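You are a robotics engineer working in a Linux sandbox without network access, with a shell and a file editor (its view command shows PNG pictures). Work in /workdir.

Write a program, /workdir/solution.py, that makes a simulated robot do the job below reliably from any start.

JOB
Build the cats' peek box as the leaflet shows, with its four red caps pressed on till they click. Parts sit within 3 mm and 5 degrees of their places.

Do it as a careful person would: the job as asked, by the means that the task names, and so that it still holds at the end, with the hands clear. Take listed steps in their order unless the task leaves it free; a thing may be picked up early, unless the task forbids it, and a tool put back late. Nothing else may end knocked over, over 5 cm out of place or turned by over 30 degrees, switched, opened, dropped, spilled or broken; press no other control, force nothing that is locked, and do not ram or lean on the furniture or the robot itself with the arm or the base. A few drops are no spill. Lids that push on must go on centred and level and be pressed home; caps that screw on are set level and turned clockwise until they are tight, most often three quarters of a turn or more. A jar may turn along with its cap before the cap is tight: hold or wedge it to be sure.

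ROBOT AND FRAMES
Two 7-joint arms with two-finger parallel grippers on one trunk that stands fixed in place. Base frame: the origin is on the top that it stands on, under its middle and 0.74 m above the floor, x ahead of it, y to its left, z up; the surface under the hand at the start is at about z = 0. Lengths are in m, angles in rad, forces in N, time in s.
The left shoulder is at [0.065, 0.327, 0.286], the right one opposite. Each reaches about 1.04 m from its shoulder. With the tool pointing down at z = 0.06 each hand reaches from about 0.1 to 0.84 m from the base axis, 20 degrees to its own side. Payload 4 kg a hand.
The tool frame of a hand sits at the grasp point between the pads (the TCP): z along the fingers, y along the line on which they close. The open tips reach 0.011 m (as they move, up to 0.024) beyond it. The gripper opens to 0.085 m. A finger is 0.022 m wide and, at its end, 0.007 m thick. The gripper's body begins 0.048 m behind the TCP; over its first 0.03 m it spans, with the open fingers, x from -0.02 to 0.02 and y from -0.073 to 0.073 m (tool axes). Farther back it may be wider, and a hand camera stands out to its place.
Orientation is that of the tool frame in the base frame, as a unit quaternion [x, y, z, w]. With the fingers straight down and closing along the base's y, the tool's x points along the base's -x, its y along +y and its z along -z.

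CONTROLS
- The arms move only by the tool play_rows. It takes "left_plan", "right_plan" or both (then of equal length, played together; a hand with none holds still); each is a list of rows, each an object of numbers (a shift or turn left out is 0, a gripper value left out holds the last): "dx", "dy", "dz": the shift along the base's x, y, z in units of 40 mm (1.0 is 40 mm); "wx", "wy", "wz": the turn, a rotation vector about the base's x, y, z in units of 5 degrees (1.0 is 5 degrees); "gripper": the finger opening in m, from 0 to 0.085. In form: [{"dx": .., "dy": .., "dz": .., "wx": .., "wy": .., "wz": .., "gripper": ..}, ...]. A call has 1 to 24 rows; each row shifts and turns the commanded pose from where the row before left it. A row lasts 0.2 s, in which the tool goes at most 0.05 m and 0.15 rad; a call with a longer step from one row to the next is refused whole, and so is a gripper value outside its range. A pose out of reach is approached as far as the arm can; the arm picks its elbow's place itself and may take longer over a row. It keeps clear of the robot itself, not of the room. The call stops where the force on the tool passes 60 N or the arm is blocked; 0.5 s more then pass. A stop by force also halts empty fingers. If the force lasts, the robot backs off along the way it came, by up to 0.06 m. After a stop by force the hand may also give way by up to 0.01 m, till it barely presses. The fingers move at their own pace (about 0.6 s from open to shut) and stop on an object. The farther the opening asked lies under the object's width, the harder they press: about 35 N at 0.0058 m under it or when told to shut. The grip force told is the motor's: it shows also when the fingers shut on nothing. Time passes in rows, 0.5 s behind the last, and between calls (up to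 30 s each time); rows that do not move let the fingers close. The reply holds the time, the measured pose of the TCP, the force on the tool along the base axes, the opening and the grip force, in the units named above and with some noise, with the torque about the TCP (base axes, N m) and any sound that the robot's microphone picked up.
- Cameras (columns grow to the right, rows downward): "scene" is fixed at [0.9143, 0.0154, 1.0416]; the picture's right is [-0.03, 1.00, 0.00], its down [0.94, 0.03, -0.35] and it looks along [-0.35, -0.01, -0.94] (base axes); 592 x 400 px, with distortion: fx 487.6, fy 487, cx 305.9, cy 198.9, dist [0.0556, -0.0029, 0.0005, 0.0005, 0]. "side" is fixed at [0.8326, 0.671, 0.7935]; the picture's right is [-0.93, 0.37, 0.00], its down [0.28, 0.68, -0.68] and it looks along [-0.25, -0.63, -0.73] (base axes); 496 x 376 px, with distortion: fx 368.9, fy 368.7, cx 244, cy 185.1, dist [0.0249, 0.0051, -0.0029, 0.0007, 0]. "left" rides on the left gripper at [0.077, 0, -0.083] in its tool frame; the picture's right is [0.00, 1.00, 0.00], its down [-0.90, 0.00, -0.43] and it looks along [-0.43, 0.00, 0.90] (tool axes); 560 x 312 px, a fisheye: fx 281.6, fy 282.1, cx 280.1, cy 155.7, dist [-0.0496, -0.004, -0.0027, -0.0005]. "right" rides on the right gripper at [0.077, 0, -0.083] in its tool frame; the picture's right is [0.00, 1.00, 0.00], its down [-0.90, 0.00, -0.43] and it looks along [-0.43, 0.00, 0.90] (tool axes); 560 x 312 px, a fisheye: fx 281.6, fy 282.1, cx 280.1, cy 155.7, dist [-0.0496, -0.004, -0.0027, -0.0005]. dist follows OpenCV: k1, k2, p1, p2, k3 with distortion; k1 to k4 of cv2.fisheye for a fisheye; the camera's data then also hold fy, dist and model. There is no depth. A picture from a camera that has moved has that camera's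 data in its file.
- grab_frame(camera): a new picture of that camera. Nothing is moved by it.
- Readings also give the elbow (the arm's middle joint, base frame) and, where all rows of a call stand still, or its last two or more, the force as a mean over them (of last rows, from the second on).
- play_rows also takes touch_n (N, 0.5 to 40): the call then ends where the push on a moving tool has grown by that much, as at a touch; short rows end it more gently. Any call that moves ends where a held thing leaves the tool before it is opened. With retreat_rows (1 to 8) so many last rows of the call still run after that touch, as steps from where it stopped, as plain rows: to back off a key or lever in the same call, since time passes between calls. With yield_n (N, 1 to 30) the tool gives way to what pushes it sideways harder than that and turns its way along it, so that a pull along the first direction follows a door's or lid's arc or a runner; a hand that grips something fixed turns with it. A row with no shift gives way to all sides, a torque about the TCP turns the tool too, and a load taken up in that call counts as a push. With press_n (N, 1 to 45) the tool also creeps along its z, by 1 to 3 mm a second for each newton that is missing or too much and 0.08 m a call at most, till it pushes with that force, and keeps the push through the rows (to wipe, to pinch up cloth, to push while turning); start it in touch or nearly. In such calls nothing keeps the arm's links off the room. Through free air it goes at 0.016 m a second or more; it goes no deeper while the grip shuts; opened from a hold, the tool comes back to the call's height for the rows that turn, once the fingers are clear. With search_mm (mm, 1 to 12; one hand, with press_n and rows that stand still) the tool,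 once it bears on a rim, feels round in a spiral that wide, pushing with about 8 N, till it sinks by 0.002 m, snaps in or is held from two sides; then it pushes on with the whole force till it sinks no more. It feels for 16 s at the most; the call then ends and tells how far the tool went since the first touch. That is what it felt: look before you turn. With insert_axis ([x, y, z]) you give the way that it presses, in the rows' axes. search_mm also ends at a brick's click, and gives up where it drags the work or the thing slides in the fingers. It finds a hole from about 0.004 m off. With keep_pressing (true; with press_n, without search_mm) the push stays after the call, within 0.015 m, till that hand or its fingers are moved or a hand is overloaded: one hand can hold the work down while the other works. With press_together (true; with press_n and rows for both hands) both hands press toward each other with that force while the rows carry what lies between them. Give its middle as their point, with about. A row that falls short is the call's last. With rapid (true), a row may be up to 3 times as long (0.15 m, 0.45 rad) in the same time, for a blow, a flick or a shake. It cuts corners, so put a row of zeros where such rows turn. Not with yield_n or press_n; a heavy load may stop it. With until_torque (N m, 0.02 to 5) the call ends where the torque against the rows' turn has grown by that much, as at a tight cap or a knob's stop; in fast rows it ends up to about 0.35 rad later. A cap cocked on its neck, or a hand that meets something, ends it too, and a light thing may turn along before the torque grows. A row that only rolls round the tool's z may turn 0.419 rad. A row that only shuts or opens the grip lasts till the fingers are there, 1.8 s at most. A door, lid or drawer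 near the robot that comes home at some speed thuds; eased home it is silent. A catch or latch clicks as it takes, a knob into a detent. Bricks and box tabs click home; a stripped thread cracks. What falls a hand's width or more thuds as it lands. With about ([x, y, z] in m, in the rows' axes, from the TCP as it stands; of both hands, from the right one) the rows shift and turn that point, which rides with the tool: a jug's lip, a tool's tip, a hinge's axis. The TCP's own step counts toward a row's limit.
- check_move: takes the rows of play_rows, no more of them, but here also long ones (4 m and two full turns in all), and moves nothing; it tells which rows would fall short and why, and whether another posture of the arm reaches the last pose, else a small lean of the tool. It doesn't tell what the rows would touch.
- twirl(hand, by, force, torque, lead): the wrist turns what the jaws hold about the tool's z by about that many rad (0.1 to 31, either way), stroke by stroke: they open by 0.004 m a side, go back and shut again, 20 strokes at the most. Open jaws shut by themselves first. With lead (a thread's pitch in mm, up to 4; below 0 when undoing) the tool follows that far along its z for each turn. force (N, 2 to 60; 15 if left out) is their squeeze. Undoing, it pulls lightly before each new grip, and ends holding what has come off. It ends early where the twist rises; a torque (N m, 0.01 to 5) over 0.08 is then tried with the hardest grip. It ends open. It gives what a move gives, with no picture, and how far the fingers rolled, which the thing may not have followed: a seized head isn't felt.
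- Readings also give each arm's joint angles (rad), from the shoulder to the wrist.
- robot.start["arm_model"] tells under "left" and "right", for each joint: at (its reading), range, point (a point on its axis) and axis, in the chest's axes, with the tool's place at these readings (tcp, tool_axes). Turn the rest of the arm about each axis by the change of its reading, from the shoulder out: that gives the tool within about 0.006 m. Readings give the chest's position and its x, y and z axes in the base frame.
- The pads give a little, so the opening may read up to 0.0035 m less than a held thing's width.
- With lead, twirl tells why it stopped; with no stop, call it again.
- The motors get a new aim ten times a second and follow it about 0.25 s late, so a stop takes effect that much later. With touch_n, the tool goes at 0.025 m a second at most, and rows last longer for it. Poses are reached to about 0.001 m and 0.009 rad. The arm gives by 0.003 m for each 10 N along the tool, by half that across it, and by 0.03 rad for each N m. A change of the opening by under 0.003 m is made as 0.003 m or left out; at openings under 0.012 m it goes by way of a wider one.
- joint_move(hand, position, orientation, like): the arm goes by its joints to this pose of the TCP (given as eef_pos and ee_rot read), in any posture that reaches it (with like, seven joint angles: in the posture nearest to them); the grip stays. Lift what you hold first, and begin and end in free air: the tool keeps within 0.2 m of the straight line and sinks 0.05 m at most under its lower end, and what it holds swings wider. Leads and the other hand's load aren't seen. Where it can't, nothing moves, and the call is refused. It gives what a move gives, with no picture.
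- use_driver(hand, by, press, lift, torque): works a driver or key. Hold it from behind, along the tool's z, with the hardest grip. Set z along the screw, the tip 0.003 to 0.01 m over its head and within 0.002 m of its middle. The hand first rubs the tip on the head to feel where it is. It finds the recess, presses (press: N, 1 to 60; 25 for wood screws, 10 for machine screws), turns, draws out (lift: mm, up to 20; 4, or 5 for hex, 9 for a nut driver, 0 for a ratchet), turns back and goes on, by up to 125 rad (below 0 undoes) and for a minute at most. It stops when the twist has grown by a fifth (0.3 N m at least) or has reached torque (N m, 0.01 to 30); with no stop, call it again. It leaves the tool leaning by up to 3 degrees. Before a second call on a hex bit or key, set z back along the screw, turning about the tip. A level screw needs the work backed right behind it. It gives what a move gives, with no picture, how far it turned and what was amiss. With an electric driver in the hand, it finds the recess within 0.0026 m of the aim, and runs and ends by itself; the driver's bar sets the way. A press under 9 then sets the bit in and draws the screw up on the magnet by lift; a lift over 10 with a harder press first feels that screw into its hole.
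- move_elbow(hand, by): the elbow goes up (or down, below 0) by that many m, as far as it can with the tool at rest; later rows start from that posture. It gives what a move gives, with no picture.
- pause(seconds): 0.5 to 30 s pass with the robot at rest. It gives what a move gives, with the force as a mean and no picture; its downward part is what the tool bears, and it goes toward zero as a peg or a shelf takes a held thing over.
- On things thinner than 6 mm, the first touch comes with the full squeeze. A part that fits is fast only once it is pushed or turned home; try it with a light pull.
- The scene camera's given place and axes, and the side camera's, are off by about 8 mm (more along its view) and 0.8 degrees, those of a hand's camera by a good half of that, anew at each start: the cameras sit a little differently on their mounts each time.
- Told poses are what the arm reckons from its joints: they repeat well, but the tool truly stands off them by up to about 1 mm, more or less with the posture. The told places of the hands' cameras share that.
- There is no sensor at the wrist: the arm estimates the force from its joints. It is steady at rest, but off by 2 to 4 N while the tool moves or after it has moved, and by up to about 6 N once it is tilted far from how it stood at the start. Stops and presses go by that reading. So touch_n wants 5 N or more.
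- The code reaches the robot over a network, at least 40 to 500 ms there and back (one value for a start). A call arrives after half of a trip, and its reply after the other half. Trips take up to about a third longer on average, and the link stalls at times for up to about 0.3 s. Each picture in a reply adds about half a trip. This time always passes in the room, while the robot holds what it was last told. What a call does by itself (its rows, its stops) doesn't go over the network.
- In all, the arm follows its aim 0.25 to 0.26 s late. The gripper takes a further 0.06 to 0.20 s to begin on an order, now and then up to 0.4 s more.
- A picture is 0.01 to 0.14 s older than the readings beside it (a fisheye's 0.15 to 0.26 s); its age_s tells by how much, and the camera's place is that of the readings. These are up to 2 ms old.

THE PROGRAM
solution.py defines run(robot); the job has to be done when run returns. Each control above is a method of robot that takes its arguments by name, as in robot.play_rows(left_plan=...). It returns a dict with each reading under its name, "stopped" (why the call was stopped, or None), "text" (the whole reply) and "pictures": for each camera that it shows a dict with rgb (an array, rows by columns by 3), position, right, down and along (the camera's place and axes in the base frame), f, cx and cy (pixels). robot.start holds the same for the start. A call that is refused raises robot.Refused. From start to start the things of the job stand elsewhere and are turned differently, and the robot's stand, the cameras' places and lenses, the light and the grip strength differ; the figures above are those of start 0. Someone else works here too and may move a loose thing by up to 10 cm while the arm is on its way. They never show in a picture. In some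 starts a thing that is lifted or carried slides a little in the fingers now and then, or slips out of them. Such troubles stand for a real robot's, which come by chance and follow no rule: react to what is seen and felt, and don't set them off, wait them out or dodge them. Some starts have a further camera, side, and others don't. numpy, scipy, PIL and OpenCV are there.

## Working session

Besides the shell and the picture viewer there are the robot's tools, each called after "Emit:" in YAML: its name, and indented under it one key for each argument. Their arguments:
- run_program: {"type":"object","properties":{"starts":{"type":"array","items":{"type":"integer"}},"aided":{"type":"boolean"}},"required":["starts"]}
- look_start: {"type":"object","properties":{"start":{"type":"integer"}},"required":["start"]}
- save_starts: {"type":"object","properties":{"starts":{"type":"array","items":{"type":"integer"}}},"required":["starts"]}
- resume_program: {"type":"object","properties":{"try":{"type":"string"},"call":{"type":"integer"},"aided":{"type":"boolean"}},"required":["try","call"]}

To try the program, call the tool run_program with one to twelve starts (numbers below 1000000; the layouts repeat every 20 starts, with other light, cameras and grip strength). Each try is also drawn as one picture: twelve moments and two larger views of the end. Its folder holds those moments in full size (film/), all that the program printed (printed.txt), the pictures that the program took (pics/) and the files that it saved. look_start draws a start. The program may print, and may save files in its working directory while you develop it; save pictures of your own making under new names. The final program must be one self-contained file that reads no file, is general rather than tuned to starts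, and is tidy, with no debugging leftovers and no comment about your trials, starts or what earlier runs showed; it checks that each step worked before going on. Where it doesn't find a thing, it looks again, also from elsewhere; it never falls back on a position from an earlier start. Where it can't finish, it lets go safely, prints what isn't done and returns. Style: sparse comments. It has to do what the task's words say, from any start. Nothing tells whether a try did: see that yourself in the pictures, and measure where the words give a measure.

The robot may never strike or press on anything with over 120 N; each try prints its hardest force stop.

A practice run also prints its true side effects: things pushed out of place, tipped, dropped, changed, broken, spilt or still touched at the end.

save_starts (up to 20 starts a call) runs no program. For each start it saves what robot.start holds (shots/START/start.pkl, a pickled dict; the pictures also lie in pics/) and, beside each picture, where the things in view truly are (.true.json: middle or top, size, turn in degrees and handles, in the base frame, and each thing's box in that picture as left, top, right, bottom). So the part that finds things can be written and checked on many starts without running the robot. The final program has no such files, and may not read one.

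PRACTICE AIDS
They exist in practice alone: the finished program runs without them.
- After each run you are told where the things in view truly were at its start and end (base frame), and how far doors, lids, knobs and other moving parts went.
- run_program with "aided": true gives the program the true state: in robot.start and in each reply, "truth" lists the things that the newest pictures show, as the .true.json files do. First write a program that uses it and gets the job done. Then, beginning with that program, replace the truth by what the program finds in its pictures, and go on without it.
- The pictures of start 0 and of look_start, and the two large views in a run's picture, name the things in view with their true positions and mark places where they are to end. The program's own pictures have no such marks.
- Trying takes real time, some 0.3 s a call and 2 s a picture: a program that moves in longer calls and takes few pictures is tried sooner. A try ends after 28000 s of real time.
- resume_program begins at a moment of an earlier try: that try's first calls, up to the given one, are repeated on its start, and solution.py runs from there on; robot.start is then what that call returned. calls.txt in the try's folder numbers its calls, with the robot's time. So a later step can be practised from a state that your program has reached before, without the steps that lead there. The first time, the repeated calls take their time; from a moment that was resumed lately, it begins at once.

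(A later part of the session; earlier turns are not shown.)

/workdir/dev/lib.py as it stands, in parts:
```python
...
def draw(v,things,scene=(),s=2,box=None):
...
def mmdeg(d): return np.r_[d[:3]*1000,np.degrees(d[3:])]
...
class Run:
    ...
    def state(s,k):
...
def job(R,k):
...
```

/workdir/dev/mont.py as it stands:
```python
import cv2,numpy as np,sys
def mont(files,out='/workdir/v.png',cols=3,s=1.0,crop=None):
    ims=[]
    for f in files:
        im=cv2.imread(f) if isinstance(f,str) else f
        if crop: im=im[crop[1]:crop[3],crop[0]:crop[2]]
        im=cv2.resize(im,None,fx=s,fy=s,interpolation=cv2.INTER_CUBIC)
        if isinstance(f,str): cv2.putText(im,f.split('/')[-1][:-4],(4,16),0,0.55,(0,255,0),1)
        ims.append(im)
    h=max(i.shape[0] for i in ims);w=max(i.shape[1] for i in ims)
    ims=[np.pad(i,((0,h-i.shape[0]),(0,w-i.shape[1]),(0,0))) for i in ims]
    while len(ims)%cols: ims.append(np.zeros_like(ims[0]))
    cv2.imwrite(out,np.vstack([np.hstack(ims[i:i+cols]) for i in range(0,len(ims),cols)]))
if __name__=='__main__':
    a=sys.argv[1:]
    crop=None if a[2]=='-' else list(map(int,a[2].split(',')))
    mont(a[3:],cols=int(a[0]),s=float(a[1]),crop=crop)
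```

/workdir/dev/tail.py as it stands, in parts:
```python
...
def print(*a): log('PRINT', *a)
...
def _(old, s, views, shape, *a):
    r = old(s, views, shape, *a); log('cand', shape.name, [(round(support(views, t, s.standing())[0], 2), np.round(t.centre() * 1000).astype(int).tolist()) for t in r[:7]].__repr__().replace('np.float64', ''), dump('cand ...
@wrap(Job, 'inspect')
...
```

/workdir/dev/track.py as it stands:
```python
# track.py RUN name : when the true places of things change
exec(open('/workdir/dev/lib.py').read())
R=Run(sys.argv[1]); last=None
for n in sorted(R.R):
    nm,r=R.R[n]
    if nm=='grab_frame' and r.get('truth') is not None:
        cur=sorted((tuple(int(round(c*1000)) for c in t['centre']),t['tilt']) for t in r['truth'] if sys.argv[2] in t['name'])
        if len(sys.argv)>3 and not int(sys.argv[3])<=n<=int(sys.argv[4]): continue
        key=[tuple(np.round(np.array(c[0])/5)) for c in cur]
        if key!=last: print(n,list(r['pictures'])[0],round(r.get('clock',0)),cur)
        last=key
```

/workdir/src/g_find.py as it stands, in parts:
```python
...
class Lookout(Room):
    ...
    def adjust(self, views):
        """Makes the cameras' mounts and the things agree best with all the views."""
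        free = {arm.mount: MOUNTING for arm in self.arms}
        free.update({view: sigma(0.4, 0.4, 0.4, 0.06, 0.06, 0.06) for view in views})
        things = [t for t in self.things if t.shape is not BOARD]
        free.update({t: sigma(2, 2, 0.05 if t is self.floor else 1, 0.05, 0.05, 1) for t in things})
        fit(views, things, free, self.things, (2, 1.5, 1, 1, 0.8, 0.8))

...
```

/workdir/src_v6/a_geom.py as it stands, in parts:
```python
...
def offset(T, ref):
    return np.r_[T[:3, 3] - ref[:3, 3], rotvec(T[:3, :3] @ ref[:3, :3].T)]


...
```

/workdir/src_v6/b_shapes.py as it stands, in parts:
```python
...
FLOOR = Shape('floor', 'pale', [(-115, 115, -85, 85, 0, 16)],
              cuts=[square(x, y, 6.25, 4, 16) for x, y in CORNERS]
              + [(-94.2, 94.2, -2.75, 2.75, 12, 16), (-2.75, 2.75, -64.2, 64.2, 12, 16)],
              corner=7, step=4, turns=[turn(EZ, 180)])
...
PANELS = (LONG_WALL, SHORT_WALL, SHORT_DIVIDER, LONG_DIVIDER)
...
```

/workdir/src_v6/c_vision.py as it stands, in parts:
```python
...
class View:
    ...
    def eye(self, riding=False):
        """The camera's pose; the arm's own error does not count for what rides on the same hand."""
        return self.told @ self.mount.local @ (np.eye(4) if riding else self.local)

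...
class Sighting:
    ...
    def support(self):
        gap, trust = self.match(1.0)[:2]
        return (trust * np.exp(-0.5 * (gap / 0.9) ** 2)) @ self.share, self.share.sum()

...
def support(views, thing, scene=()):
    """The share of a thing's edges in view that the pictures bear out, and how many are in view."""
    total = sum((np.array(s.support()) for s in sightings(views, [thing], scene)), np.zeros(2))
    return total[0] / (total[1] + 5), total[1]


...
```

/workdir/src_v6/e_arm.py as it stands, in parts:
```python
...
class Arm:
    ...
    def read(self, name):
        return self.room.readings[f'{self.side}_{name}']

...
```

```bash
cd /workdir; cat src/c_vision.py
```

```text
# ---------------------------------------------------------------- model fitting

# Each colour is a line and a width in the plane of log(red / green) and log(green / blue).
COLOURS = {'blue': (-0.16, -0.17, -0.03, -0.01, 0.07), 'green': (-0.8, 0.1, -0.25, 0.14, 0.16),
           'red': (0.62, 0.08, 1.15, 0.2, 0.17), 'orange': (0.53, 0.38, 0.76, 1.1, 0.1),
           'yellow': (0.08, 0.62, 0.27, 1.5, 0.12), 'brown': (0.14, 0.2, 0.45, 0.7, 0.16),
           'pale': (0.05, 0.25, 0.24, 0.48, 0.09), 'white': (0.04, 0.06, 0.16, 0.26, 0.075)}
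LATTICE = np.array(list(itertools.product((-1, 0, 1), repeat=3)))


class Thing:
    """A shape at a pose, given in the base frame or in its parent's (another thing, or a hand's name)."""

    def __init__(self, shape, local, parent=None):
        self.shape, self.local, self.parent = shape, local, parent

    def frame(self, tools=None):
        if self.parent is None:
            return np.eye(4)
        return tools[self.parent] if isinstance(self.parent, str) else self.parent.at(tools)

    def at(self, tools=None):
        return self.frame(tools) @ self.local

    def centre(self, tools=None):
        return apply(self.at(tools), self.shape.middle[None])[0]

    def chain(self):
        return [self] + (self.parent.chain() if isinstance(self.parent, Thing) else [])


class Mount:
    """How a camera truly sits, from where it is said to, and its colour cast."""

    def __init__(self):
        self.local, self.cast = np.eye(4), np.zeros(2, np.float32)


class View:
    def __init__(self, picture, side=None, mount=None):
        self.side, self.mount, self.tools = side, mount or Mount(), {}
        self.robot_boxes = Boxes(np.zeros((0, 4, 4)), np.zeros((0, 3)))
        self.rgb = picture['rgb'].astype(np.float32)
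        self.size = np.array(self.rgb.shape[1::-1])
        axes = np.column_stack([picture[k] for k in ('right', 'down', 'along')])
        self.told = pose(picture['position'], rot(rotvec(axes)))
        self.focal = np.array([picture['f'], picture.get('fy', picture['f'])])
        self.centre = np.array([picture['cx'], picture['cy']])
        self.dist, self.fisheye = picture.get('dist', np.zeros(5)), picture.get('model') == 'fisheye'
        self.local, self.maps = np.eye(4), {}

    def eye(self, riding=False):
        """The camera's pose; the arm's own error does not count for what rides on the same hand."""
        return self.told @ self.mount.local @ (np.eye(4) if riding else self.local)

    def pixels(self, q):
        d = self.dist
        if self.fisheye:
            r = np.hypot(q[..., 0], q[..., 1]) + 1e-9
            t = np.minimum(np.arctan2(r, q[..., 2]), 1.5)
            t2 = t * t
            xy = q[..., :2] * (t * (1 + t2 * (d[0] + t2 * (d[1] + t2 * (d[2] + t2 * d[3])))) / r)[..., None]
        else:
            xy = np.clip(q[..., :2] / np.maximum(q[..., 2:], 0.01), -1.5, 1.5)
            r2 = (xy * xy).sum(-1, keepdims=True)
            tangent = np.array([d[3], d[2]])
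            xy = xy * (1 + r2 * (d[0] + r2 * (d[1] + r2 * d[4])) + 2 * (xy @ tangent)[..., None]) + r2 * tangent
        return xy * self.focal + self.centre

    def project(self, points):
        eye = self.eye()
        return self.pixels((points - eye[:3, 3]) @ eye[:3, :3])

    def shows(self, uv, margin=4):
        framed = ((uv > margin) & (uv < self.size - 1 - margin)).all(-1)
        return framed & (np.linalg.norm(uv - self.centre, axis=-1) < 276 - margin) if self.fisheye else framed

    def sample(self, image, uv):
        flat_uv = uv.reshape(-1, 2).astype(np.float32)
        padded = np.pad(flat_uv, ((0, -len(flat_uv) % 512), (0, 0))).reshape(-1, 512, 2)
        out = cv2.remap(image, padded, None, cv2.INTER_LINEAR, borderMode=cv2.BORDER_REPLICATE)
        return out.reshape(-1, *image.shape[2:])[:len(flat_uv)].reshape(*uv.shape[:-1], *image.shape[2:])

    def logs(self):
        return np.log(cv2.GaussianBlur(self.rgb, (0, 0), 0.8) + 12)

    def chroma(self, points):
        return -np.diff(self.sample(self.logs(), self.project(points)))

    def tint(self, colour):
        """How well each pixel's hue and saturation suit a colour."""
        logs, (a0, b0, a1, b1, width) = self.logs(), COLOURS[colour]
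        a, b = np.moveaxis(-np.diff(logs) - self.mount.cast - np.float32([a0, b0]), -1, 0)
        t = np.clip((a * (a1 - a0) + b * (b1 - b0)) / ((a1 - a0) ** 2 + (b1 - b0) ** 2), 0, 1)
        suits = 1 / (1 + (((a - t * (a1 - a0)) ** 2 + (b - t * (b1 - b0)) ** 2) / width ** 2) ** 2)
        if colour == 'brown':
            # Posts have much the hue of the table: only their many edges set them apart.
            slope = np.hypot(cv2.Scharr(logs[..., 1], -1, 1, 0), cv2.Scharr(logs[..., 1], -1, 0, 1)) / 16
            suits *= np.minimum(cv2.GaussianBlur(np.minimum(slope, 0.25), (0, 0), 5) / 0.09, 1)
        return suits

    def open_sight(self):
        """The pixels that the robot's own hands do not cover."""
        if 'open' not in self.maps:
            mask = self.shows(np.dstack(np.meshgrid(*map(np.arange, self.size))), 2).astype(np.uint8)
            for points in apply(self.robot_boxes.poses, LATTICE * self.robot_boxes.half[:, None]):
                points = points[(points - self.told[:3, 3]) @ self.told[:3, 2] > 0.01]
                if len(points) > 3:
                    cv2.fillConvexPoly(mask, cv2.convexHull(self.project(points).astype(np.int32)), 0)
            self.maps['open'] = mask > 0
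        return self.maps['open']

    def cells(self, uv):
        u, v = (np.clip(uv[..., i] + 0.5, 0, self.size[i] - 1).astype(np.intp) for i in (0, 1))
        return v, u

    def edge_map(self, blur):
        """For eight directions, how much more edge runs that way at a pixel than around it."""
        if blur not in self.maps:
            smooth = cv2.GaussianBlur(self.rgb, (0, 0), 0.7)
            gx, gy = (cv2.Scharr(smooth, -1, *d) / (16 * (smooth.mean(2, keepdims=True) + 40))
                      for d in ((1, 0), (0, 1)))
            c, s = (cv2.GaussianBlur(t.sum(2), (0, 0), 0.7) for t in (gy * gy - gx * gx, -2 * gx * gy))
            power = np.hypot(c, s) + 1e-9
            layers = []
            for angle in np.arange(8) * math.pi / 4:
                edge = power / (power + 0.008) * np.maximum((c * math.cos(angle) + s * math.sin(angle)) / power, 0) ** 2
                layers.append(cv2.GaussianBlur(edge, (0, 0), blur) - 0.7 * cv2.blur(edge, (31, 31)))
            self.maps[blur] = (np.dstack(layers) * 120).astype(np.int8)
        return self.maps[blur]

    def steps_across(self, uv, normal, reach):
        """Offsets and strengths of the colour steps on each short line across an expected edge."""
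        at = np.arange(-reach - 1.5, reach + 1.6, 0.5)
        along = normal[:, ::-1] * (1, -1)
        grid = (uv[:, None, None] + at[:, None, None] * normal[:, None, None]
                + np.array([-1.5, -0.5, 0.5, 1.5])[:, None] * along[:, None, None])
        profile = ndimage.gaussian_filter1d(self.sample(self.rgb, grid).mean(2), 1.0, axis=1, mode='nearest')
        slope = np.linalg.norm(profile[:, 3:-1] - profile[:, 1:-3], axis=-1)
        before, here, after = slope[:, :-2], slope[:, 1:-1], slope[:, 2:]
        peak = (here > before) & (here >= after)
        where = at[3:-3] + 0.25 * (before - after) / np.minimum(before - 2 * here + after, -1e-6)
        contrast = here / (profile[:, 3:-3].mean(-1) + 40)
        return np.where(peak, where, 0), np.where(peak, contrast, 0)


class Sighting:
    """The edge points of one thing that one view can see."""

    def __init__(self, view, thing, others):
        self.view, self.thing = view, thing
        self.riding = thing.chain()[-1].parent == view.side
        eye, T = view.eye(self.riding), thing.at(view.tools)
        points, along = thing.shape.edges(apply(inv(T), eye[None, :3, 3])[0])
        self.points, self.along = points, along
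        uv, _, _, length = self.image()
        keep = view.shows(uv) & (length > 0.2)
        if keep.any():
            world = apply(T, points[keep])
            keep[keep] = ~(others.hides(eye[:3, 3], world, 0.6 * MM) | view.robot_boxes.hides(eye[:3, 3], world, 0))
        self.points, self.along = points[keep], along[keep]
        self.share = np.minimum(1, length[keep] * thing.shape.step / MM / 4)

    def image(self):
        T = inv(self.view.eye(self.riding)) @ self.thing.at(self.view.tools)
        q = apply(T, self.points)
        uv = self.view.pixels(q)
        ahead = self.view.pixels(q + self.along @ T[:3, :3].T * 0.01 * MM) - uv
        return uv, unit(ahead)[:, ::-1] * (1, -1), q, np.linalg.norm(ahead, axis=1) * 100

    def match(self, spread):
        """Offset of the likeliest picture edge from each model point, and the trust in it."""
        uv, normal, q, _ = self.image()
        where, contrast = self.view.steps_across(uv, normal, math.ceil(2.5 * spread))
        odds = np.minimum(contrast / 0.04, 5) ** 2 * np.exp(-0.5 * (where / spread) ** 2)
        best = odds.argmax(1)[:, None]
        trust = np.take_along_axis(odds, best, 1)[:, 0] / (odds.sum(1) + 1)
        return np.take_along_axis(where, best, 1)[:, 0], trust, uv, normal, q

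    def support(self):
        gap, trust = self.match(1.0)[:2]
        return (trust * np.exp(-0.5 * (gap / 0.9) ** 2)) @ self.share, self.share.sum()

    def equations(self, spread):
        gap, trust, uv, normal, q = self.match(spread)
        view, eye = self.view, self.view.eye(self.riding)
        slope = np.einsum('nkj,nj->nk', view.pixels(q[:, None] + np.eye(3) * 1e-5) - uv[:, None], normal) * 1e5
        by_eye = -np.c_[slope, np.cross(q, slope)]
        blocks = {view.mount: by_eye} if self.riding else {view.mount: by_eye, view: by_eye}
        for link in self.thing.chain():
            to_parent = inv(link.frame(view.tools)) @ eye
            push = slope @ to_parent[:3, :3].T
            blocks[link] = np.c_[push, np.cross(apply(to_parent, q) - link.local[:3, 3], push)]
        return blocks, gap, trust * self.share / (1 + (gap / (0.6 * spread)) ** 2)


def sightings(views, things, scene):
    found = []
    for view in views:
        others = Boxes.join(t.shape.screen.at(t.at(view.tools)) for t in {*scene, *things})
        found += [Sighting(view, thing, others) for thing in things]
    return [s for s in found if len(s.points) > 3]


def sigma(x, y, z, rx, ry, rz):
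    """Spreads of a pose, from mm and degrees."""
    return np.r_[np.array([x, y, z]) * MM, np.radians([rx, ry, rz])]


def fit(views, things, free, scene=(), spreads=(3, 2.2, 1.6, 1.2, 1, 0.8, 0.8)):
    """Lays the things' edges on the pictures by moving all that free names, within the spreads it gives."""
    slots = {key: slice(6 * i, 6 * i + 6) for i, key in enumerate(free)}
    before = {key: key.local.copy() if isinstance(key, Thing) else np.eye(4) for key in free}
    prior = np.concatenate([free[key] for key in free]) ** -2.0
    for i, spread in enumerate(spreads):
        if i % 3 == 0:
            seen = sightings(views, things, scene)
        H = np.diag(prior)
        g = prior * np.concatenate([offset(before[key], key.local) for key in free])
        for s in seen:
            blocks, gap, weight = s.equations(spread)
            keys = [key for key in blocks if key in slots]
            if keys:
                index = np.concatenate([np.r_[slots[key]] for key in keys])
                J = np.hstack([blocks[key] for key in keys])
                weighted = J.T * weight * 1.5
                H[np.ix_(index, index)] += weighted @ J
                g[index] += weighted @ gap
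        move = np.linalg.solve(H, g)
        for key in free:
            key.local = nudged(key.local, move[slots[key]])


def support(views, thing, scene=()):
    """The share of a thing's edges in view that the pictures bear out, and how many are in view."""
    total = sum((np.array(s.support()) for s in sightings(views, [thing], scene)), np.zeros(2))
    return total[0] / (total[1] + 5), total[1]


def pooled_support(views, things, scene):
    total = sum((np.array(s.support()) for s in sightings(views, things, scene)), np.zeros(2))
    return total[0] / (total[1] + 5)
```

```bash
cd /workdir; cat > /tmp/a.py <<'E'
exec(open('/workdir/dev/lib.py').read())
R=Run('028_start314'); views,things=R.state(7)
ks=[k for k in R.D if R.D[k]['tag']=='survey']; _,final=R.state(ks[0])
for k in (1,7): print([mmdeg(offset(m[0],np.eye(4))) for m in R.D[k]['arms']])
P=[t for t in final if t.shape in PANELS]
for v in views: print(v.name, np.round(v.eye()[:3,3],2), [tuple(np.round(support([v],t,final),2).tolist()) for t in P])
mont([draw(v,P,final,1) for v in views[-3:]+views[:3]],cols=3)
E
python3 /tmp/a.py; grep "survey done" runs/028_start31[0-7]/log.txt | cut -c1-220
```

```text
[array([ 0.62,  1.34,  1.47,  0.1 , -0.26,  0.96]), array([ 4.21,  3.55, -1.29,  0.04, -0.04,  0.57])]
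[array([-1.01,  1.36,  1.35,  0.11,  0.11,  0.51]), array([ 2.91,  3.49, -1.39,  0.02,  0.23,  0.12])]
#7 8 left [ 0.45 -0.04  0.25] [(0.68, 100.94), (0.61, 16.14), (0.0, 0.0), (0.72, 69.18), (0.71, 75.18), (0.66, 80.71)]
#7 12 left [0.67 0.1  0.22] [(0.6, 75.36), (0.0, 0.0), (0.0, 0.0), (0.71, 86.82), (0.61, 64.06), (0.56, 67.65)]
#7 15 left [0.45 0.17 0.17] [(0.0, 0.0), (0.53, 62.18), (0.57, 58.6), (0.0, 0.0), (0.59, 19.95), (0.0, 0.0)]
#7 19 left [ 0.62 -0.1   0.25] [(0.0, 0.0), (0.51, 64.24), (0.59, 77.92), (0.42, 4.83), (0.65, 69.42), (0.64, 69.1)]
#7 25 right [0.45 0.04 0.26] [(0.0, 0.0), (0.59, 128.61), (0.66, 115.86), (0.3, 5.32), (0.73, 92.05), (0.71, 81.13)]
#7 29 right [ 0.67 -0.11  0.22] [(0.54, 44.08), (0.52, 109.47), (0.52, 50.11), (0.64, 42.26), (0.0, 0.0), (0.68, 25.45)]
#7 32 right [ 0.44 -0.18  0.17] [(0.54, 51.35), (0.51, 85.74), (0.52, 77.08), (0.52, 11.91), (0.61, 55.71), (0.0, 0.0)]
#7 36 right [0.62 0.1  0.25] [(0.61, 89.9), (0.0, 0.0), (0.67, 79.43), (0.77, 156.92), (0.77, 125.29), (0.74, 124.55)]
#7 40 right [ 0.71 -0.54  0.31] [(0.0, 0.0), (0.0, 0.0), (0.0, 0.0), (0.0, 0.0), (0.0, 0.0), (0.0, 0.0)]
#7 44 right [ 0.52 -0.28  0.27] [(0.0, 0.0), (0.0, 0.0), (0.0, 0.0), (0.0, 0.0), (0.0, 0.0), (0.0, 0.0)]
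#7 48 right [ 0.38 -0.54  0.21] [(0.0, 0.0), (0.49, 30.31), (0.46, 31.2), (0.0, 0.0), (0.46, 24.06), (0.37, 16.16)]
#7 51 right [ 0.66 -0.33  0.31] [(0.0, 0.0), (0.0, 0.0), (0.0, 0.0), (0.0, 0.0), (0.0, 0.0), (0.0, 0.0)]
#7 55 right [ 0.5  -0.05  0.27] [(0.0, 0.0), (0.0, 0.0), (0.0, 0.0), (0.0, 0.0), (0.0, 0.0), (0.0, 0.0)]
#7 59 right [ 0.4  -0.38  0.21] [(0.62, 21.22), (0.0, 0.0), (0.28, 5.94), (0.48, 33.52), (0.56, 18.28), (0.57, 30.1)]
#7 62 right [ 0.6  -0.11  0.31] [(0.56, 15.27), (0.42, 54.36), (0.62, 15.82), (0.0, 0.0), (0.61, 25.45), (0.14, 1.68)]
#7 66 right [0.47 0.15 0.27] [(0.0, 0.0), (0.51, 172.0), (0.65, 129.18), (0.0, 0.0), (0.58, 22.26), (0.0, 0.0)]
#7 69 right [ 0.38 -0.07  0.2 ] [(0.0, 0.0), (0.59, 98.66), (0.59, 92.61), (0.55, 18.7), (0.68, 75.18), (0.69, 47.66)]
#7 72 left [0.46 0.19 0.31] [(0.75, 125.8), (0.64, 169.6), (0.64, 142.63), (0.72, 178.31), (0.76, 125.45), (0.63, 123.38)]
#7 76 left [0.66 0.45 0.27] [(0.58, 80.51), (0.54, 124.6), (0.69, 136.52), (0.66, 130.26), (0.77, 115.88), (0.78, 114.07)]
#7 79 left [0.37 0.44 0.21] [(0.74, 174.14), (0.55, 124.06), (0.35, 113.11), (0.71, 173.48), (0.63, 117.26), (0.41, 133.17)]
runs/028_start310/log.txt:[123 318] survey done cpu 111 mounts [4.78 1.28 5.97 0.27 0.1  0.31] [ 0.56 -1.35 -2.5  -0.45  0.21  0.68] casts [0.03 0.02] [0.01 0.  ] #15
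runs/028_start311/log.txt:[79 150] survey done cpu 99 mounts [ 3.21 -2.22 -0.78 -0.47 -0.08  0.54] [ 2.05  4.56 -2.13 -0.17  0.24  0.07] casts [-0.02 -0.04] [-0.01 -0.01] #10
runs/028_start312/log.txt:[79 175] survey done cpu 100 mounts [ 1.92 -3.36  7.85 -0.05  0.43 -0.11] [-0.55 -2.86 -1.88  0.44  0.08 -0.2 ] casts [0.01 0.01] [0.   0.01] #10
runs/028_start313/log.txt:[79 155] survey done cpu 99 mounts [ 0.61  1.74  8.25 -0.44 -0.19  0.21] [ 2.36  3.08 -5.82  0.12 -0.3   0.28] casts [0.02 0.06] [0.01 0.02] #10
runs/028_start314/log.txt:[283 688] survey done cpu 179 mounts [-1.01  1.36  1.35  0.11  0.11  0.51] [ 2.91  3.49 -1.39  0.02  0.23  0.12] casts [0.05 0.04] [0.01 0.  ] #37
runs/028_start315/log.txt:[77 151] survey done cpu 93 mounts [-0.5   2.43 -7.98 -0.42 -0.01  0.02] [-2.86  1.46  5.01 -0.49 -0.4  -0.11] casts [-0.01 -0.01] [ 0.   -0.03] #10
runs/028_start316/log.txt:[131 302] survey done cpu 132 mounts [ 0.18 -3.28  1.81  0.01 -0.04 -0.43] [-0.03 -4.93 10.    0.18 -0.17  0.09] casts [-0. -0.] [0.   0.02] #17
runs/028_start317/log.txt:[80 153] survey done cpu 97 mounts [ 6.62  1.88  4.18  0.53  0.18 -0.29] [ 3.42  2.   -8.8  -0.21  0.34 -0.54] casts [-0.04 -0.03] [-0.04 -0.04] #10
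```

View /workdir/v.png

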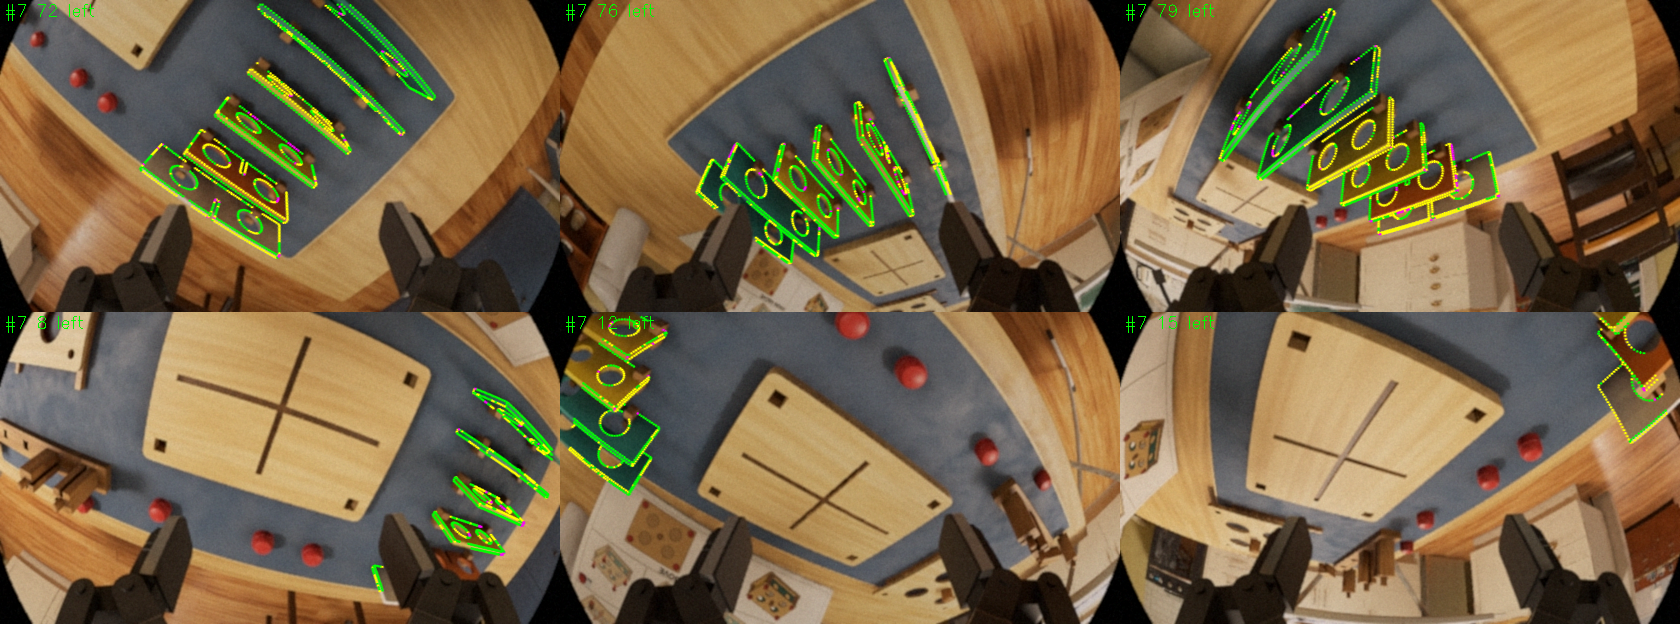

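```bash
cd /workdir; cat > /tmp/a.py <<'E'
exec(open('/workdir/dev/lib.py').read())
for s in sys.argv[1:]:
    R=Run(f'028_start{s}'); ks=[k for k in R.D if R.D[k]['tag']=='survey'][0]
    J,_=job(R,ks); final=J.things
    views,things=R.state(2)
    for a,m in zip(J.arms,R.D[2]['arms']): a.mount.local=m[0]
    for v in views: v.mount=J.arms[v.side=='right'].mount
    def show(tag): print(s,tag,*[mmdeg(offset(a.mount.local,np.eye(4))) for a in J.arms],'floor yaw',round(math.degrees(math.atan2(J.floor.local[1,0],J.floor.local[0,0])),2),J.floor.local[:2,3]*1000)
    J.things=things; J.floor=things[0]; show('a')
    print(s,'c',*[mmdeg(offset(m[0],np.eye(4))) for m in R.D[7]['arms']])
    J.adjust(views); show('b')
    J.things=[J.floor]+[t for t in final if t.shape is not FLOOR]
    J.adjust(views); show('d'); J.adjust(views); show('e')
E
python3 /tmp/a.py 314 310 311 315 317
```

```text
314 a [ 0.62  1.34  1.47  0.1  -0.26  0.96] [ 4.21  3.55 -1.29  0.04 -0.04  0.57] floor yaw 89.51 [500.47 -19.65]
314 c [-1.01  1.36  1.35  0.11  0.11  0.51] [ 2.91  3.49 -1.39  0.02  0.23  0.12]
314 b [-0.94  1.51  1.29  0.15  0.1   0.49] [ 2.69  3.62 -1.39  0.04  0.29  0.13] floor yaw 90.08 [500.9  -20.05]
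314 d [-0.83  1.25  1.21  0.08  0.08  0.55] [ 2.88  3.31 -1.44 -0.01  0.25  0.12] floor yaw 90.06 [500.84 -20.19]
314 e [-0.83  1.23  1.23  0.07  0.08  0.55] [ 2.9   3.3  -1.43 -0.01  0.24  0.12] floor yaw 90.06 [500.84 -20.19]
310 a [4.76 1.51 5.89 0.3  0.08 0.29] [ 0.23 -1.25 -2.56 -0.41  0.26  0.7 ] floor yaw 90.01 [500.43  80.04]
310 c [4.78 1.28 5.97 0.27 0.1  0.31] [ 0.56 -1.35 -2.5  -0.45  0.21  0.68]
310 b [4.8  1.45 6.   0.29 0.1  0.3 ] [ 0.37 -1.11 -2.54 -0.41  0.24  0.68] floor yaw 90.02 [500.46  80.08]
310 d [4.78 1.22 5.96 0.25 0.1  0.31] [ 0.56 -1.41 -2.5  -0.47  0.21  0.68] floor yaw 90.0 [500.43  80.  ]
310 e [4.78 1.21 5.97 0.25 0.1  0.31] [ 0.56 -1.41 -2.49 -0.47  0.21  0.68] floor yaw 90.0 [500.43  80.  ]
311 a [ 3.32 -2.07 -0.8  -0.45 -0.11  0.57] [ 2.    4.53 -2.2  -0.14  0.25  0.13] floor yaw -90.05 [499.76 -20.43]
311 c [ 3.21 -2.22 -0.78 -0.47 -0.08  0.54] [ 2.05  4.56 -2.13 -0.17  0.24  0.07]
311 b [ 3.31 -2.1  -0.79 -0.45 -0.08  0.54] [ 1.9   4.76 -2.08 -0.12  0.27  0.08] floor yaw -90.01 [499.88 -20.41]
311 d [ 3.28 -2.29 -0.76 -0.48 -0.1   0.54] [ 2.08  4.47 -2.14 -0.18  0.23  0.07] floor yaw -90.01 [499.92 -20.31]
311 e [ 3.28 -2.28 -0.77 -0.48 -0.1   0.54] [ 2.08  4.47 -2.15 -0.18  0.23  0.07] floor yaw -90.01 [499.93 -20.31]
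315 a [-0.52  2.56 -7.9  -0.39 -0.   -0.  ] [-3.06  1.57  4.89 -0.46 -0.36 -0.11] floor yaw 90.01 [450.18 -20.24]
315 c [-0.5   2.43 -7.98 -0.42 -0.01  0.02] [-2.86  1.46  5.01 -0.49 -0.4  -0.11]
315 b [-0.42  2.59 -7.95 -0.39 -0.01  0.01] [-2.86  1.72  4.98 -0.44 -0.43 -0.1 ] floor yaw 89.98 [450.21 -20.29]
315 d [-0.45  2.37 -7.97 -0.43 -0.02  0.03] [-2.81  1.4   4.92 -0.5  -0.42 -0.11] floor yaw 89.99 [450.2 -20.3]
315 e [-0.45  2.36 -7.97 -0.43 -0.02  0.03] [-2.81  1.4   4.92 -0.5  -0.42 -0.11] floor yaw 89.99 [450.19 -20.3 ]
317 a [ 6.14  2.13  4.28  0.56  0.27 -0.35] [ 3.02  2.13 -8.79 -0.18  0.39 -0.58] floor yaw -90.01 [500.2   79.73]
317 c [ 6.62  1.88  4.18  0.53  0.18 -0.29] [ 3.42  2.   -8.8  -0.21  0.34 -0.54]
317 b [ 6.77  2.26  4.27  0.6   0.16 -0.25] [ 3.46  2.29 -8.8  -0.15  0.3  -0.49] floor yaw -90.14 [500.3   79.82]
317 d [ 6.69  1.77  4.17  0.51  0.17 -0.29] [ 3.45  1.85 -8.82 -0.24  0.33 -0.54] floor yaw -90.08 [500.21  79.8 ]
317 e [ 6.69  1.76  4.17  0.51  0.17 -0.29] [ 3.45  1.85 -8.82 -0.24  0.33 -0.54] floor yaw -90.08 [500.21  79.8 ]
```

```bash
cd /workdir; cat > /tmp/a.py <<'E'
exec(open('/workdir/dev/lib.py').read())
for s in sys.argv[1:]:
    R=Run(f'028_start{s}'); out=[]
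    for k,d in R.D.items():
        if d['tag']=='gauge' or d['tag']=='sits' and len(d['views'])==2:
            views,things=R.state(k)
            for t in things:
                if isinstance(t.parent,Thing):
                    sh,seen=support(views,t,things); out.append((round((sh-0.4)*seen,1),k,d['tag'],t.shape.name,round(sh,2),round(seen)))
    out.sort(); print(s,len(out),[o for o in out if s!='310' or o[1]<82][:7].__repr__().replace('np.float64',''),flush=True)
E
(python3 /tmp/a.py 310 311 312 313 314 > /tmp/o1 &  python3 /tmp/a.py 315 316 317 322 329 > /tmp/o2; wait); cat /tmp/o1 /tmp/o2; grep -h "heard" runs/02[2578]*/log.txt | grep -v "snap\|click" | cut -c1-120 | head -30; grep -c thud runs/02[2578]*/log.txt | grep -v ":0"
```

```text
310 538 [((-29.5), 75, 'gauge', 'post', (0.16), 123), ((-23.6), 76, 'gauge', 'post', (0.22), 128), ((-22.1), 79, 'sits', 'post', (0.21), 115), ((-19.6), 78, 'gauge', 'post', (0.2), 96), ((-15.0), 77, 'gauge', 'post', (0.26), 110), ((-14.0), 76, 'gauge', 'post', (0.16), 59), ((-13.3), 75, 'gauge', 'post', (0.19), 62)]
311 623 [((-3.7), 144, 'gauge', 'post', (0.28), 30), ((-3.2), 61, 'gauge', 'post', (0.24), 20), ((-3.1), 64, 'sits', 'post', (0.24), 20), ((-2.9), 145, 'gauge', 'post', (0.18), 13), ((-2.8), 60, 'gauge', 'post', (0.26), 20), ((-2.6), 62, 'gauge', 'post', (0.27), 20), ((-2.6), 63, 'gauge', 'post', (0.27), 20)]
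312 611 [((-6.6), 152, 'gauge', 'long wall', (0.0), 17), ((-6.6), 153, 'gauge', 'long wall', (0.0), 17), ((-6.6), 154, 'gauge', 'long wall', (0.0), 17), ((-4.7), 155, 'sits', 'long wall', (0.22), 25), ((-1.0), 167, 'sits', 'long wall', (0.19), 5), ((-0.9), 92, 'gauge', 'long wall', (0.37), 30), ((-0.7), 164, 'gauge', 'long wall', (0.17), 3)]
313 630 [((-1.5), 127, 'gauge', 'short divider', (0.27), 12), ((-1.0), 154, 'gauge', 'long wall', (0.08), 3), ((-1.0), 156, 'gauge', 'long wall', (0.09), 3), ((-0.9), 128, 'gauge', 'short divider', (0.15), 4), ((-0.8), 129, 'sits', 'short divider', (0.18), 4), ((-0.8), 155, 'gauge', 'long wall', (0.16), 3), ((-0.7), 145, 'sits', 'post', (0.27), 5)]
314 641 [((-6.7), 85, 'gauge', 'post', (0.37), 218), ((-3.7), 158, 'gauge', 'short wall', (0.11), 13), ((-2.3), 160, 'sits', 'short divider', (0.17), 10), ((-2.0), 182, 'sits', 'long wall', (0.32), 23), ((-1.8), 181, 'gauge', 'long divider', (0.2), 9), ((-1.7), 159, 'gauge', 'short divider', (0.23), 10), ((-1.6), 174, 'gauge', 'long wall', (0.19), 8)]
315 633 [((-6.6), 73, 'gauge', 'post', (0.35), 121), ((-3.1), 161, 'gauge', 'long divider', (0.24), 20), ((-2.4), 162, 'sits', 'long divider', (0.14), 9), ((-2.3), 159, 'gauge', 'long divider', (0.15), 9), ((-2.3), 160, 'gauge', 'long divider', (0.15), 9), ((-1.9), 132, 'gauge', 'short wall', (0.21), 10), ((-1.6), 153, 'gauge', 'long wall', (0.19), 8)]
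316 621 [((-61.8), 30, 'gauge', 'long divider', (0.18), 284), ((-1.4), 148, 'sits', 'long wall', (0.35), 28), ((-1.4), 151, 'gauge', 'long wall', (0.18), 6), ((-1.2), 152, 'gauge', 'long wall', (0.21), 6), ((-1.1), 138, 'sits', 'long divider', (0.31), 12), ((-0.9), 166, 'sits', 'long wall', (0.17), 4), ((-0.8), 157, 'gauge', 'long divider', (0.27), 6)]
317 627 [((-78.4), 21, 'gauge', 'long divider', (0.13), 288), ((-77.6), 22, 'gauge', 'long divider', (0.12), 280), ((-75.1), 23, 'gauge', 'long divider', (0.12), 266), ((-73.3), 33, 'gauge', 'long divider', (0.12), 266), ((-71.8), 25, 'gauge', 'long divider', (0.13), 267), ((-71.0), 27, 'gauge', 'long divider', (0.13), 267), ((-71.0), 31, 'gauge', 'long divider', (0.13), 266)]
322 611 [((-0.8), 141, 'gauge', 'post', (0.23), 5), ((-0.7), 142, 'gauge', 'post', (0.34), 12), ((-0.7), 159, 'gauge', 'long wall', (0.32), 9), ((-0.6), 161, 'sits', 'post', (0.3), 6), ((-0.6), 165, 'gauge', 'post', (0.19), 3), ((-0.6), 170, 'gauge', 'long divider', (0.29), 5), ((-0.5), 143, 'gauge', 'short divider', (0.36), 12)]
329 640 [((-46.4), 17, 'sits', 'long divider', (0.23), 268), ((-1.3), 132, 'gauge', 'short divider', (0.32), 16), ((-1.2), 165, 'gauge', 'short divider', (0.2), 6), ((-1.1), 157, 'sits', 'long wall', (0.21), 6), ((-1.1), 166, 'sits', 'short divider', (0.28), 9), ((-1.0), 163, 'gauge', 'short divider', (0.24), 6), ((-1.0), 164, 'gauge', 'short divider', (0.23), 6)]
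[398 873]     play_rows heard: thud
runs/028_start310/log.txt:1
```

```bash
cd /workdir; sed -i 's#np.array(c\[0\])/5)#np.array(c[0])/(1 if len(sys.argv)>5 else 5))#' dev/track.py; for s in 317 316 329; do echo == $s; n=$(grep -m1 "THREAD long divider" runs/028_start$s/log.txt | sed -E 's/^\[([0-9]+).*/\1/'); python3 dev/track.py 028_start$s "long div" $n $((n+60)) f| cut -c1-100 | tr '\n' ' '; echo; awk -F'[][ ]' "\$2>=$n && \$2<=$n+45" runs/028_start$s/log.txt | grep -v "lower" | cut -c1-210 | head -18; done
```

```text
== 317
109 right 0 [((500, 80, 53), 0)] 114 left 0 [((500, 80, 52), 0)] 132 left 0 [((493, 80, 52), 15)] 162 left 0 [((493, 79, 52), 15)] 
[109 224] gauge [0.56 0.71 0.9 ] inhand [ 0.5  0.7  0.2  0.1 -0.  -0.1] floor [-0.2  0.2  0.2  0.1] obs [-0.8 -0.1  0.3] err [ 0.8 -0.5 -0.1 -0.   0.   0.1] #16
[109 224] THREAD long divider 4 tries 1
[115 238] register 0.9 [-0.7  0.4  0.1 -0. ]
[115 238] sits long divider True [ 0.1 -0.5 -0.3 -0.   0.8 -0.1] misfit 1.2 [  0.74 363.66] lead 6 true[-0.2 -0.  -0.3] yaw90.0 tilt0 #17
[115 238] == add short divider #18
[122 251] inspect short divider True +2 0.73 13 [606 355  11] z[-0.  0.  1.] yaw90 true[-0.6 -0.5 -0.1] yaw90.0 tilt0 #19
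[122 251] PLAN short divider 0.05 [606 355  11] z[-0.  0.  1.] yaw90 seat [ 0.  0. 12.] left [-30   0  67] z[ 0.  0. -1.] yaw180 lean 0 0 cpu 0.4 #20
[127 260] take left err [ 0.36 -0.14  0.1  -0.06  0.1   0.14] true[-0.2 -0.8 -0.3] yaw90.0 tilt0
[128 261]    width 0.0049 38.9 [0.2, 0.3, 0.8]
[135 272] register 0.55 [-0.3 -0.4  0.1 -0.1]
[135 272] gauge [0.6  0.75 0.56] inhand [ 0.5  0.2  0.2  0.3 -0.   0.3] floor [-0.3 -0.5  0.1 -0.1] obs [-1.  -0.3 -0.8] err [ 1.6  0.  78.9  0.2 -0.2 -0.5] #21
[138 276] register 0.55 [ 0.2 -0.2 -0.1 -0. ]
[138 276] gauge [0.63 0.76 0.55] inhand [0.7 0.2 0.3 0.3 0.  0.4] floor [ 0.2 -0.2 -0.1 -0. ] obs [-1.1 -0.4 -0.9] err [ 0.6  0.4 69.7  0.1  0.2 -0.2] #22
[143 283] register 0.54 [ 0.  -0.2  0.1  0. ]
[143 283] gauge [0.53 0.76 0.54] inhand [1.  0.3 0.5 0.2 0.2 0.4] floor [ 0.  -0.2  0.1  0. ] obs [-1.  -0.5 -1.2] err [ 0.4  0.3 53.  -0.2  0.1 -0. ] #23
[143 283] THREAD short divider 61 tries 1
[146 290]     play_rows stopped in row 6 (left hand): touch
[148 290] register 0.51 [ 0.   0.2 -0.   0. ]
== 316
161 right 0 [((500, 180, 52), 0)] 195 left 0 [((502, 180, 52), 3)] 200 left 0 [((500, 180, 52), 0)] 
[161 364] gauge [0.65 0.63 0.86] inhand [-1.8 -0.5 -0.6  0.3  0.   0.1] floor [-0.4  0.  -0.  -0. ] obs [ 0.  -0.3 -0.9] err [ 0.1  0.7  0.5  0.2 -0.2 -0.2] #23
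[161 364] THREAD long divider 4 tries 1
[167 379] register 0.86 [ 0.9  0.3 -0.1  0. ]
[167 379] sits long divider True [-0.3  0.7  0.7  0.2  0.  -0.1] misfit 1.2 [  0.65 373.18] lead 6 true[-0.8 -0.1 -0.5] yaw90.0 tilt0 #24
[167 379] == add short divider #25
[174 392] inspect short divider True +2 0.79 15 [605 455  10] z[ 0. -0.  1.] yaw90 true[0.2 0.3 0.2] yaw90.0 tilt0 #26
[174 392] PLAN short divider 0.05 [605 455  10] z[ 0. -0.  1.] yaw90 seat [ 0.  0. 12.] left [-30   0  67] z[ 0.  0. -1.] yaw180 lean 0 0 cpu 0.4 #27
[179 400] take left err [-0.29  1.11 -0.6  -0.29 -0.12  0.09] true[0.1 0.  0. ] yaw90.0 tilt0
[180 401]    width 0.0047 33.0 [-0.9, 0.6, 1.6]
[188 411] gauge [0.71 0.73 0.75] inhand [ 0.1  0.1  0.5  0.1 -0.1 -0.1] floor [-0.7 -0.5 -0.   0.3] obs [-1.4 -0.7 -0.3] err [ 0.5 -0.1 79.   0.1  0.2 -0.2] #28
[191 414] gauge [0.7  0.72 0.75] inhand [ 0.4  0.2  0.2 -0.  -0.  -0.2] floor [ 0.2  0.3 -0.1 -0.3] obs [-0.4 -0.7  0.2] err [ 1.  -0.5 70.4  0.  -0.2  0.2] #29
[196 420] register 0.56 [-0.6 -0.3  0.1 -0. ]
[196 420] gauge [0.72 0.67 0.57] inhand [ 3.2  0.6  3.1 -0.3  4.4 -0.4] floor [-0.7 -0.3  0.  -0. ] obs [ 0.8 -1.1 -0.2] err [ 3.7 -0.5 51.2 -0.2 -4.2 -0.1] #30
[196 420] THREAD short divider 61 tries 1
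[201 427] gauge [0.7  0.67 0.81] inhand [ 3.8  0.5  3.1 -0.2  4.3 -0.3] floor [ 0.2  0.3 -0.1  0. ] obs [-0.3 -0.5 -0.2] err [ 0.2  0.1 23.8  0.3  0.1 -0.3] #31
[201 427] THREAD short divider 30 tries 1
[206 433] gauge [0.75 0.69 0.81] inhand [ 4.   0.4  3.2 -0.1  4.2 -0.3] floor [-0.1 -0.   0.   0.1] obs [-0.6 -0.3 -0.3] err [-0.3 -0.1  0.5 -0.2  0.3  0. ] #32
[206 433] THREAD short divider 4 tries 1
== 329
112 right 0 [((500, -20, 52), 0)] 117 left 0 [((507, -20, 52), 15)] 143 left 0 [((499, -20, 75), 0)] 148 left 0 [((500, -21, 66), 0)] 153 left 0 [((500, -20, 52), 0)] 
[112 245] gauge [0.72 0.79 0.88] inhand [-1.4 -0.1 -0.1  0.1  0.1 -0.1] floor [-0.3 -0.1 -0.5 -0. ] obs [0.1 0.5 0.5] err [ 0.2  0.1  0.3 -0.2 -0.2 -0.1] #16
[112 245] THREAD long divider 4 tries 1
[118 260] register 0.84 [-0.4 -0.1 -0.   0. ]
[118 260] sits long divider False [-0.6 -1.1  4.2 -0.1  1.   0. ] misfit 4.6 [  0.48 340.72] lead 3 true[ 7.1  0.1 -0.5] yaw-90.0 tilt15 #17
[118 260] == add long divider #18
[132 288] cand long divider [((0.78), [508, -20, 52]), ((0.65), [508, -20, 53])] #19
[132 288] inspect long divider True +3 0.78 23 [500 -20  22] z[0.26 0.   0.97] yaw90 true[-0.7  0.3  0.1] yaw-90.0 tilt15 #20
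[132 288] PLAN long divider 0.06 [500 -20  22] z[0.26 0.   0.97] yaw90 seat [ 0.  0. 12.] left [20  0 67] z[ 0.  0. -1.] yaw-0 lean 15 0 cpu 0.6 #21
[138 306] take left err [ 0.13 -0.51  0.75  0.13  0.01 -0.08] true[-1.  -0.9  0.3] yaw-90.0 tilt15
[139 308]    width 0.0047 28.5 [-0.9, -1.2, -0.8]
[146 319] gauge [0.64 0.82 0.91] inhand [-1.2 -0.1  0.1  0.1  0.   0.1] floor [ 0.6 -0.5  0.2 -0.1] obs [0.1 0.4 0.6] err [-0.8  0.2 22.1  0.2  0.2 -0. ] #22
[149 321] gauge [0.67 0.82 0.91] inhand [-1.2 -0.  -0.  -0.  -0.   0.1] floor [ 0.   0.3 -0.1 -0. ] obs [0.1 0.8 0.8] err [ 0.2 -0.9 13.1 -0.  -0.4 -0.1] #23
[154 327] gauge [0.72 0.83 0.9 ] inhand [-1.5  0.  -0.4 -0.  -0.1  0.1] floor [-0.  -0.1  0.2  0. ] obs [ 0.1 -0.   0.2] err [ 0.3 -0.4  0.  -0.2 -0.3 -0.1] #24
[154 327] THREAD long divider 4 tries 1
```

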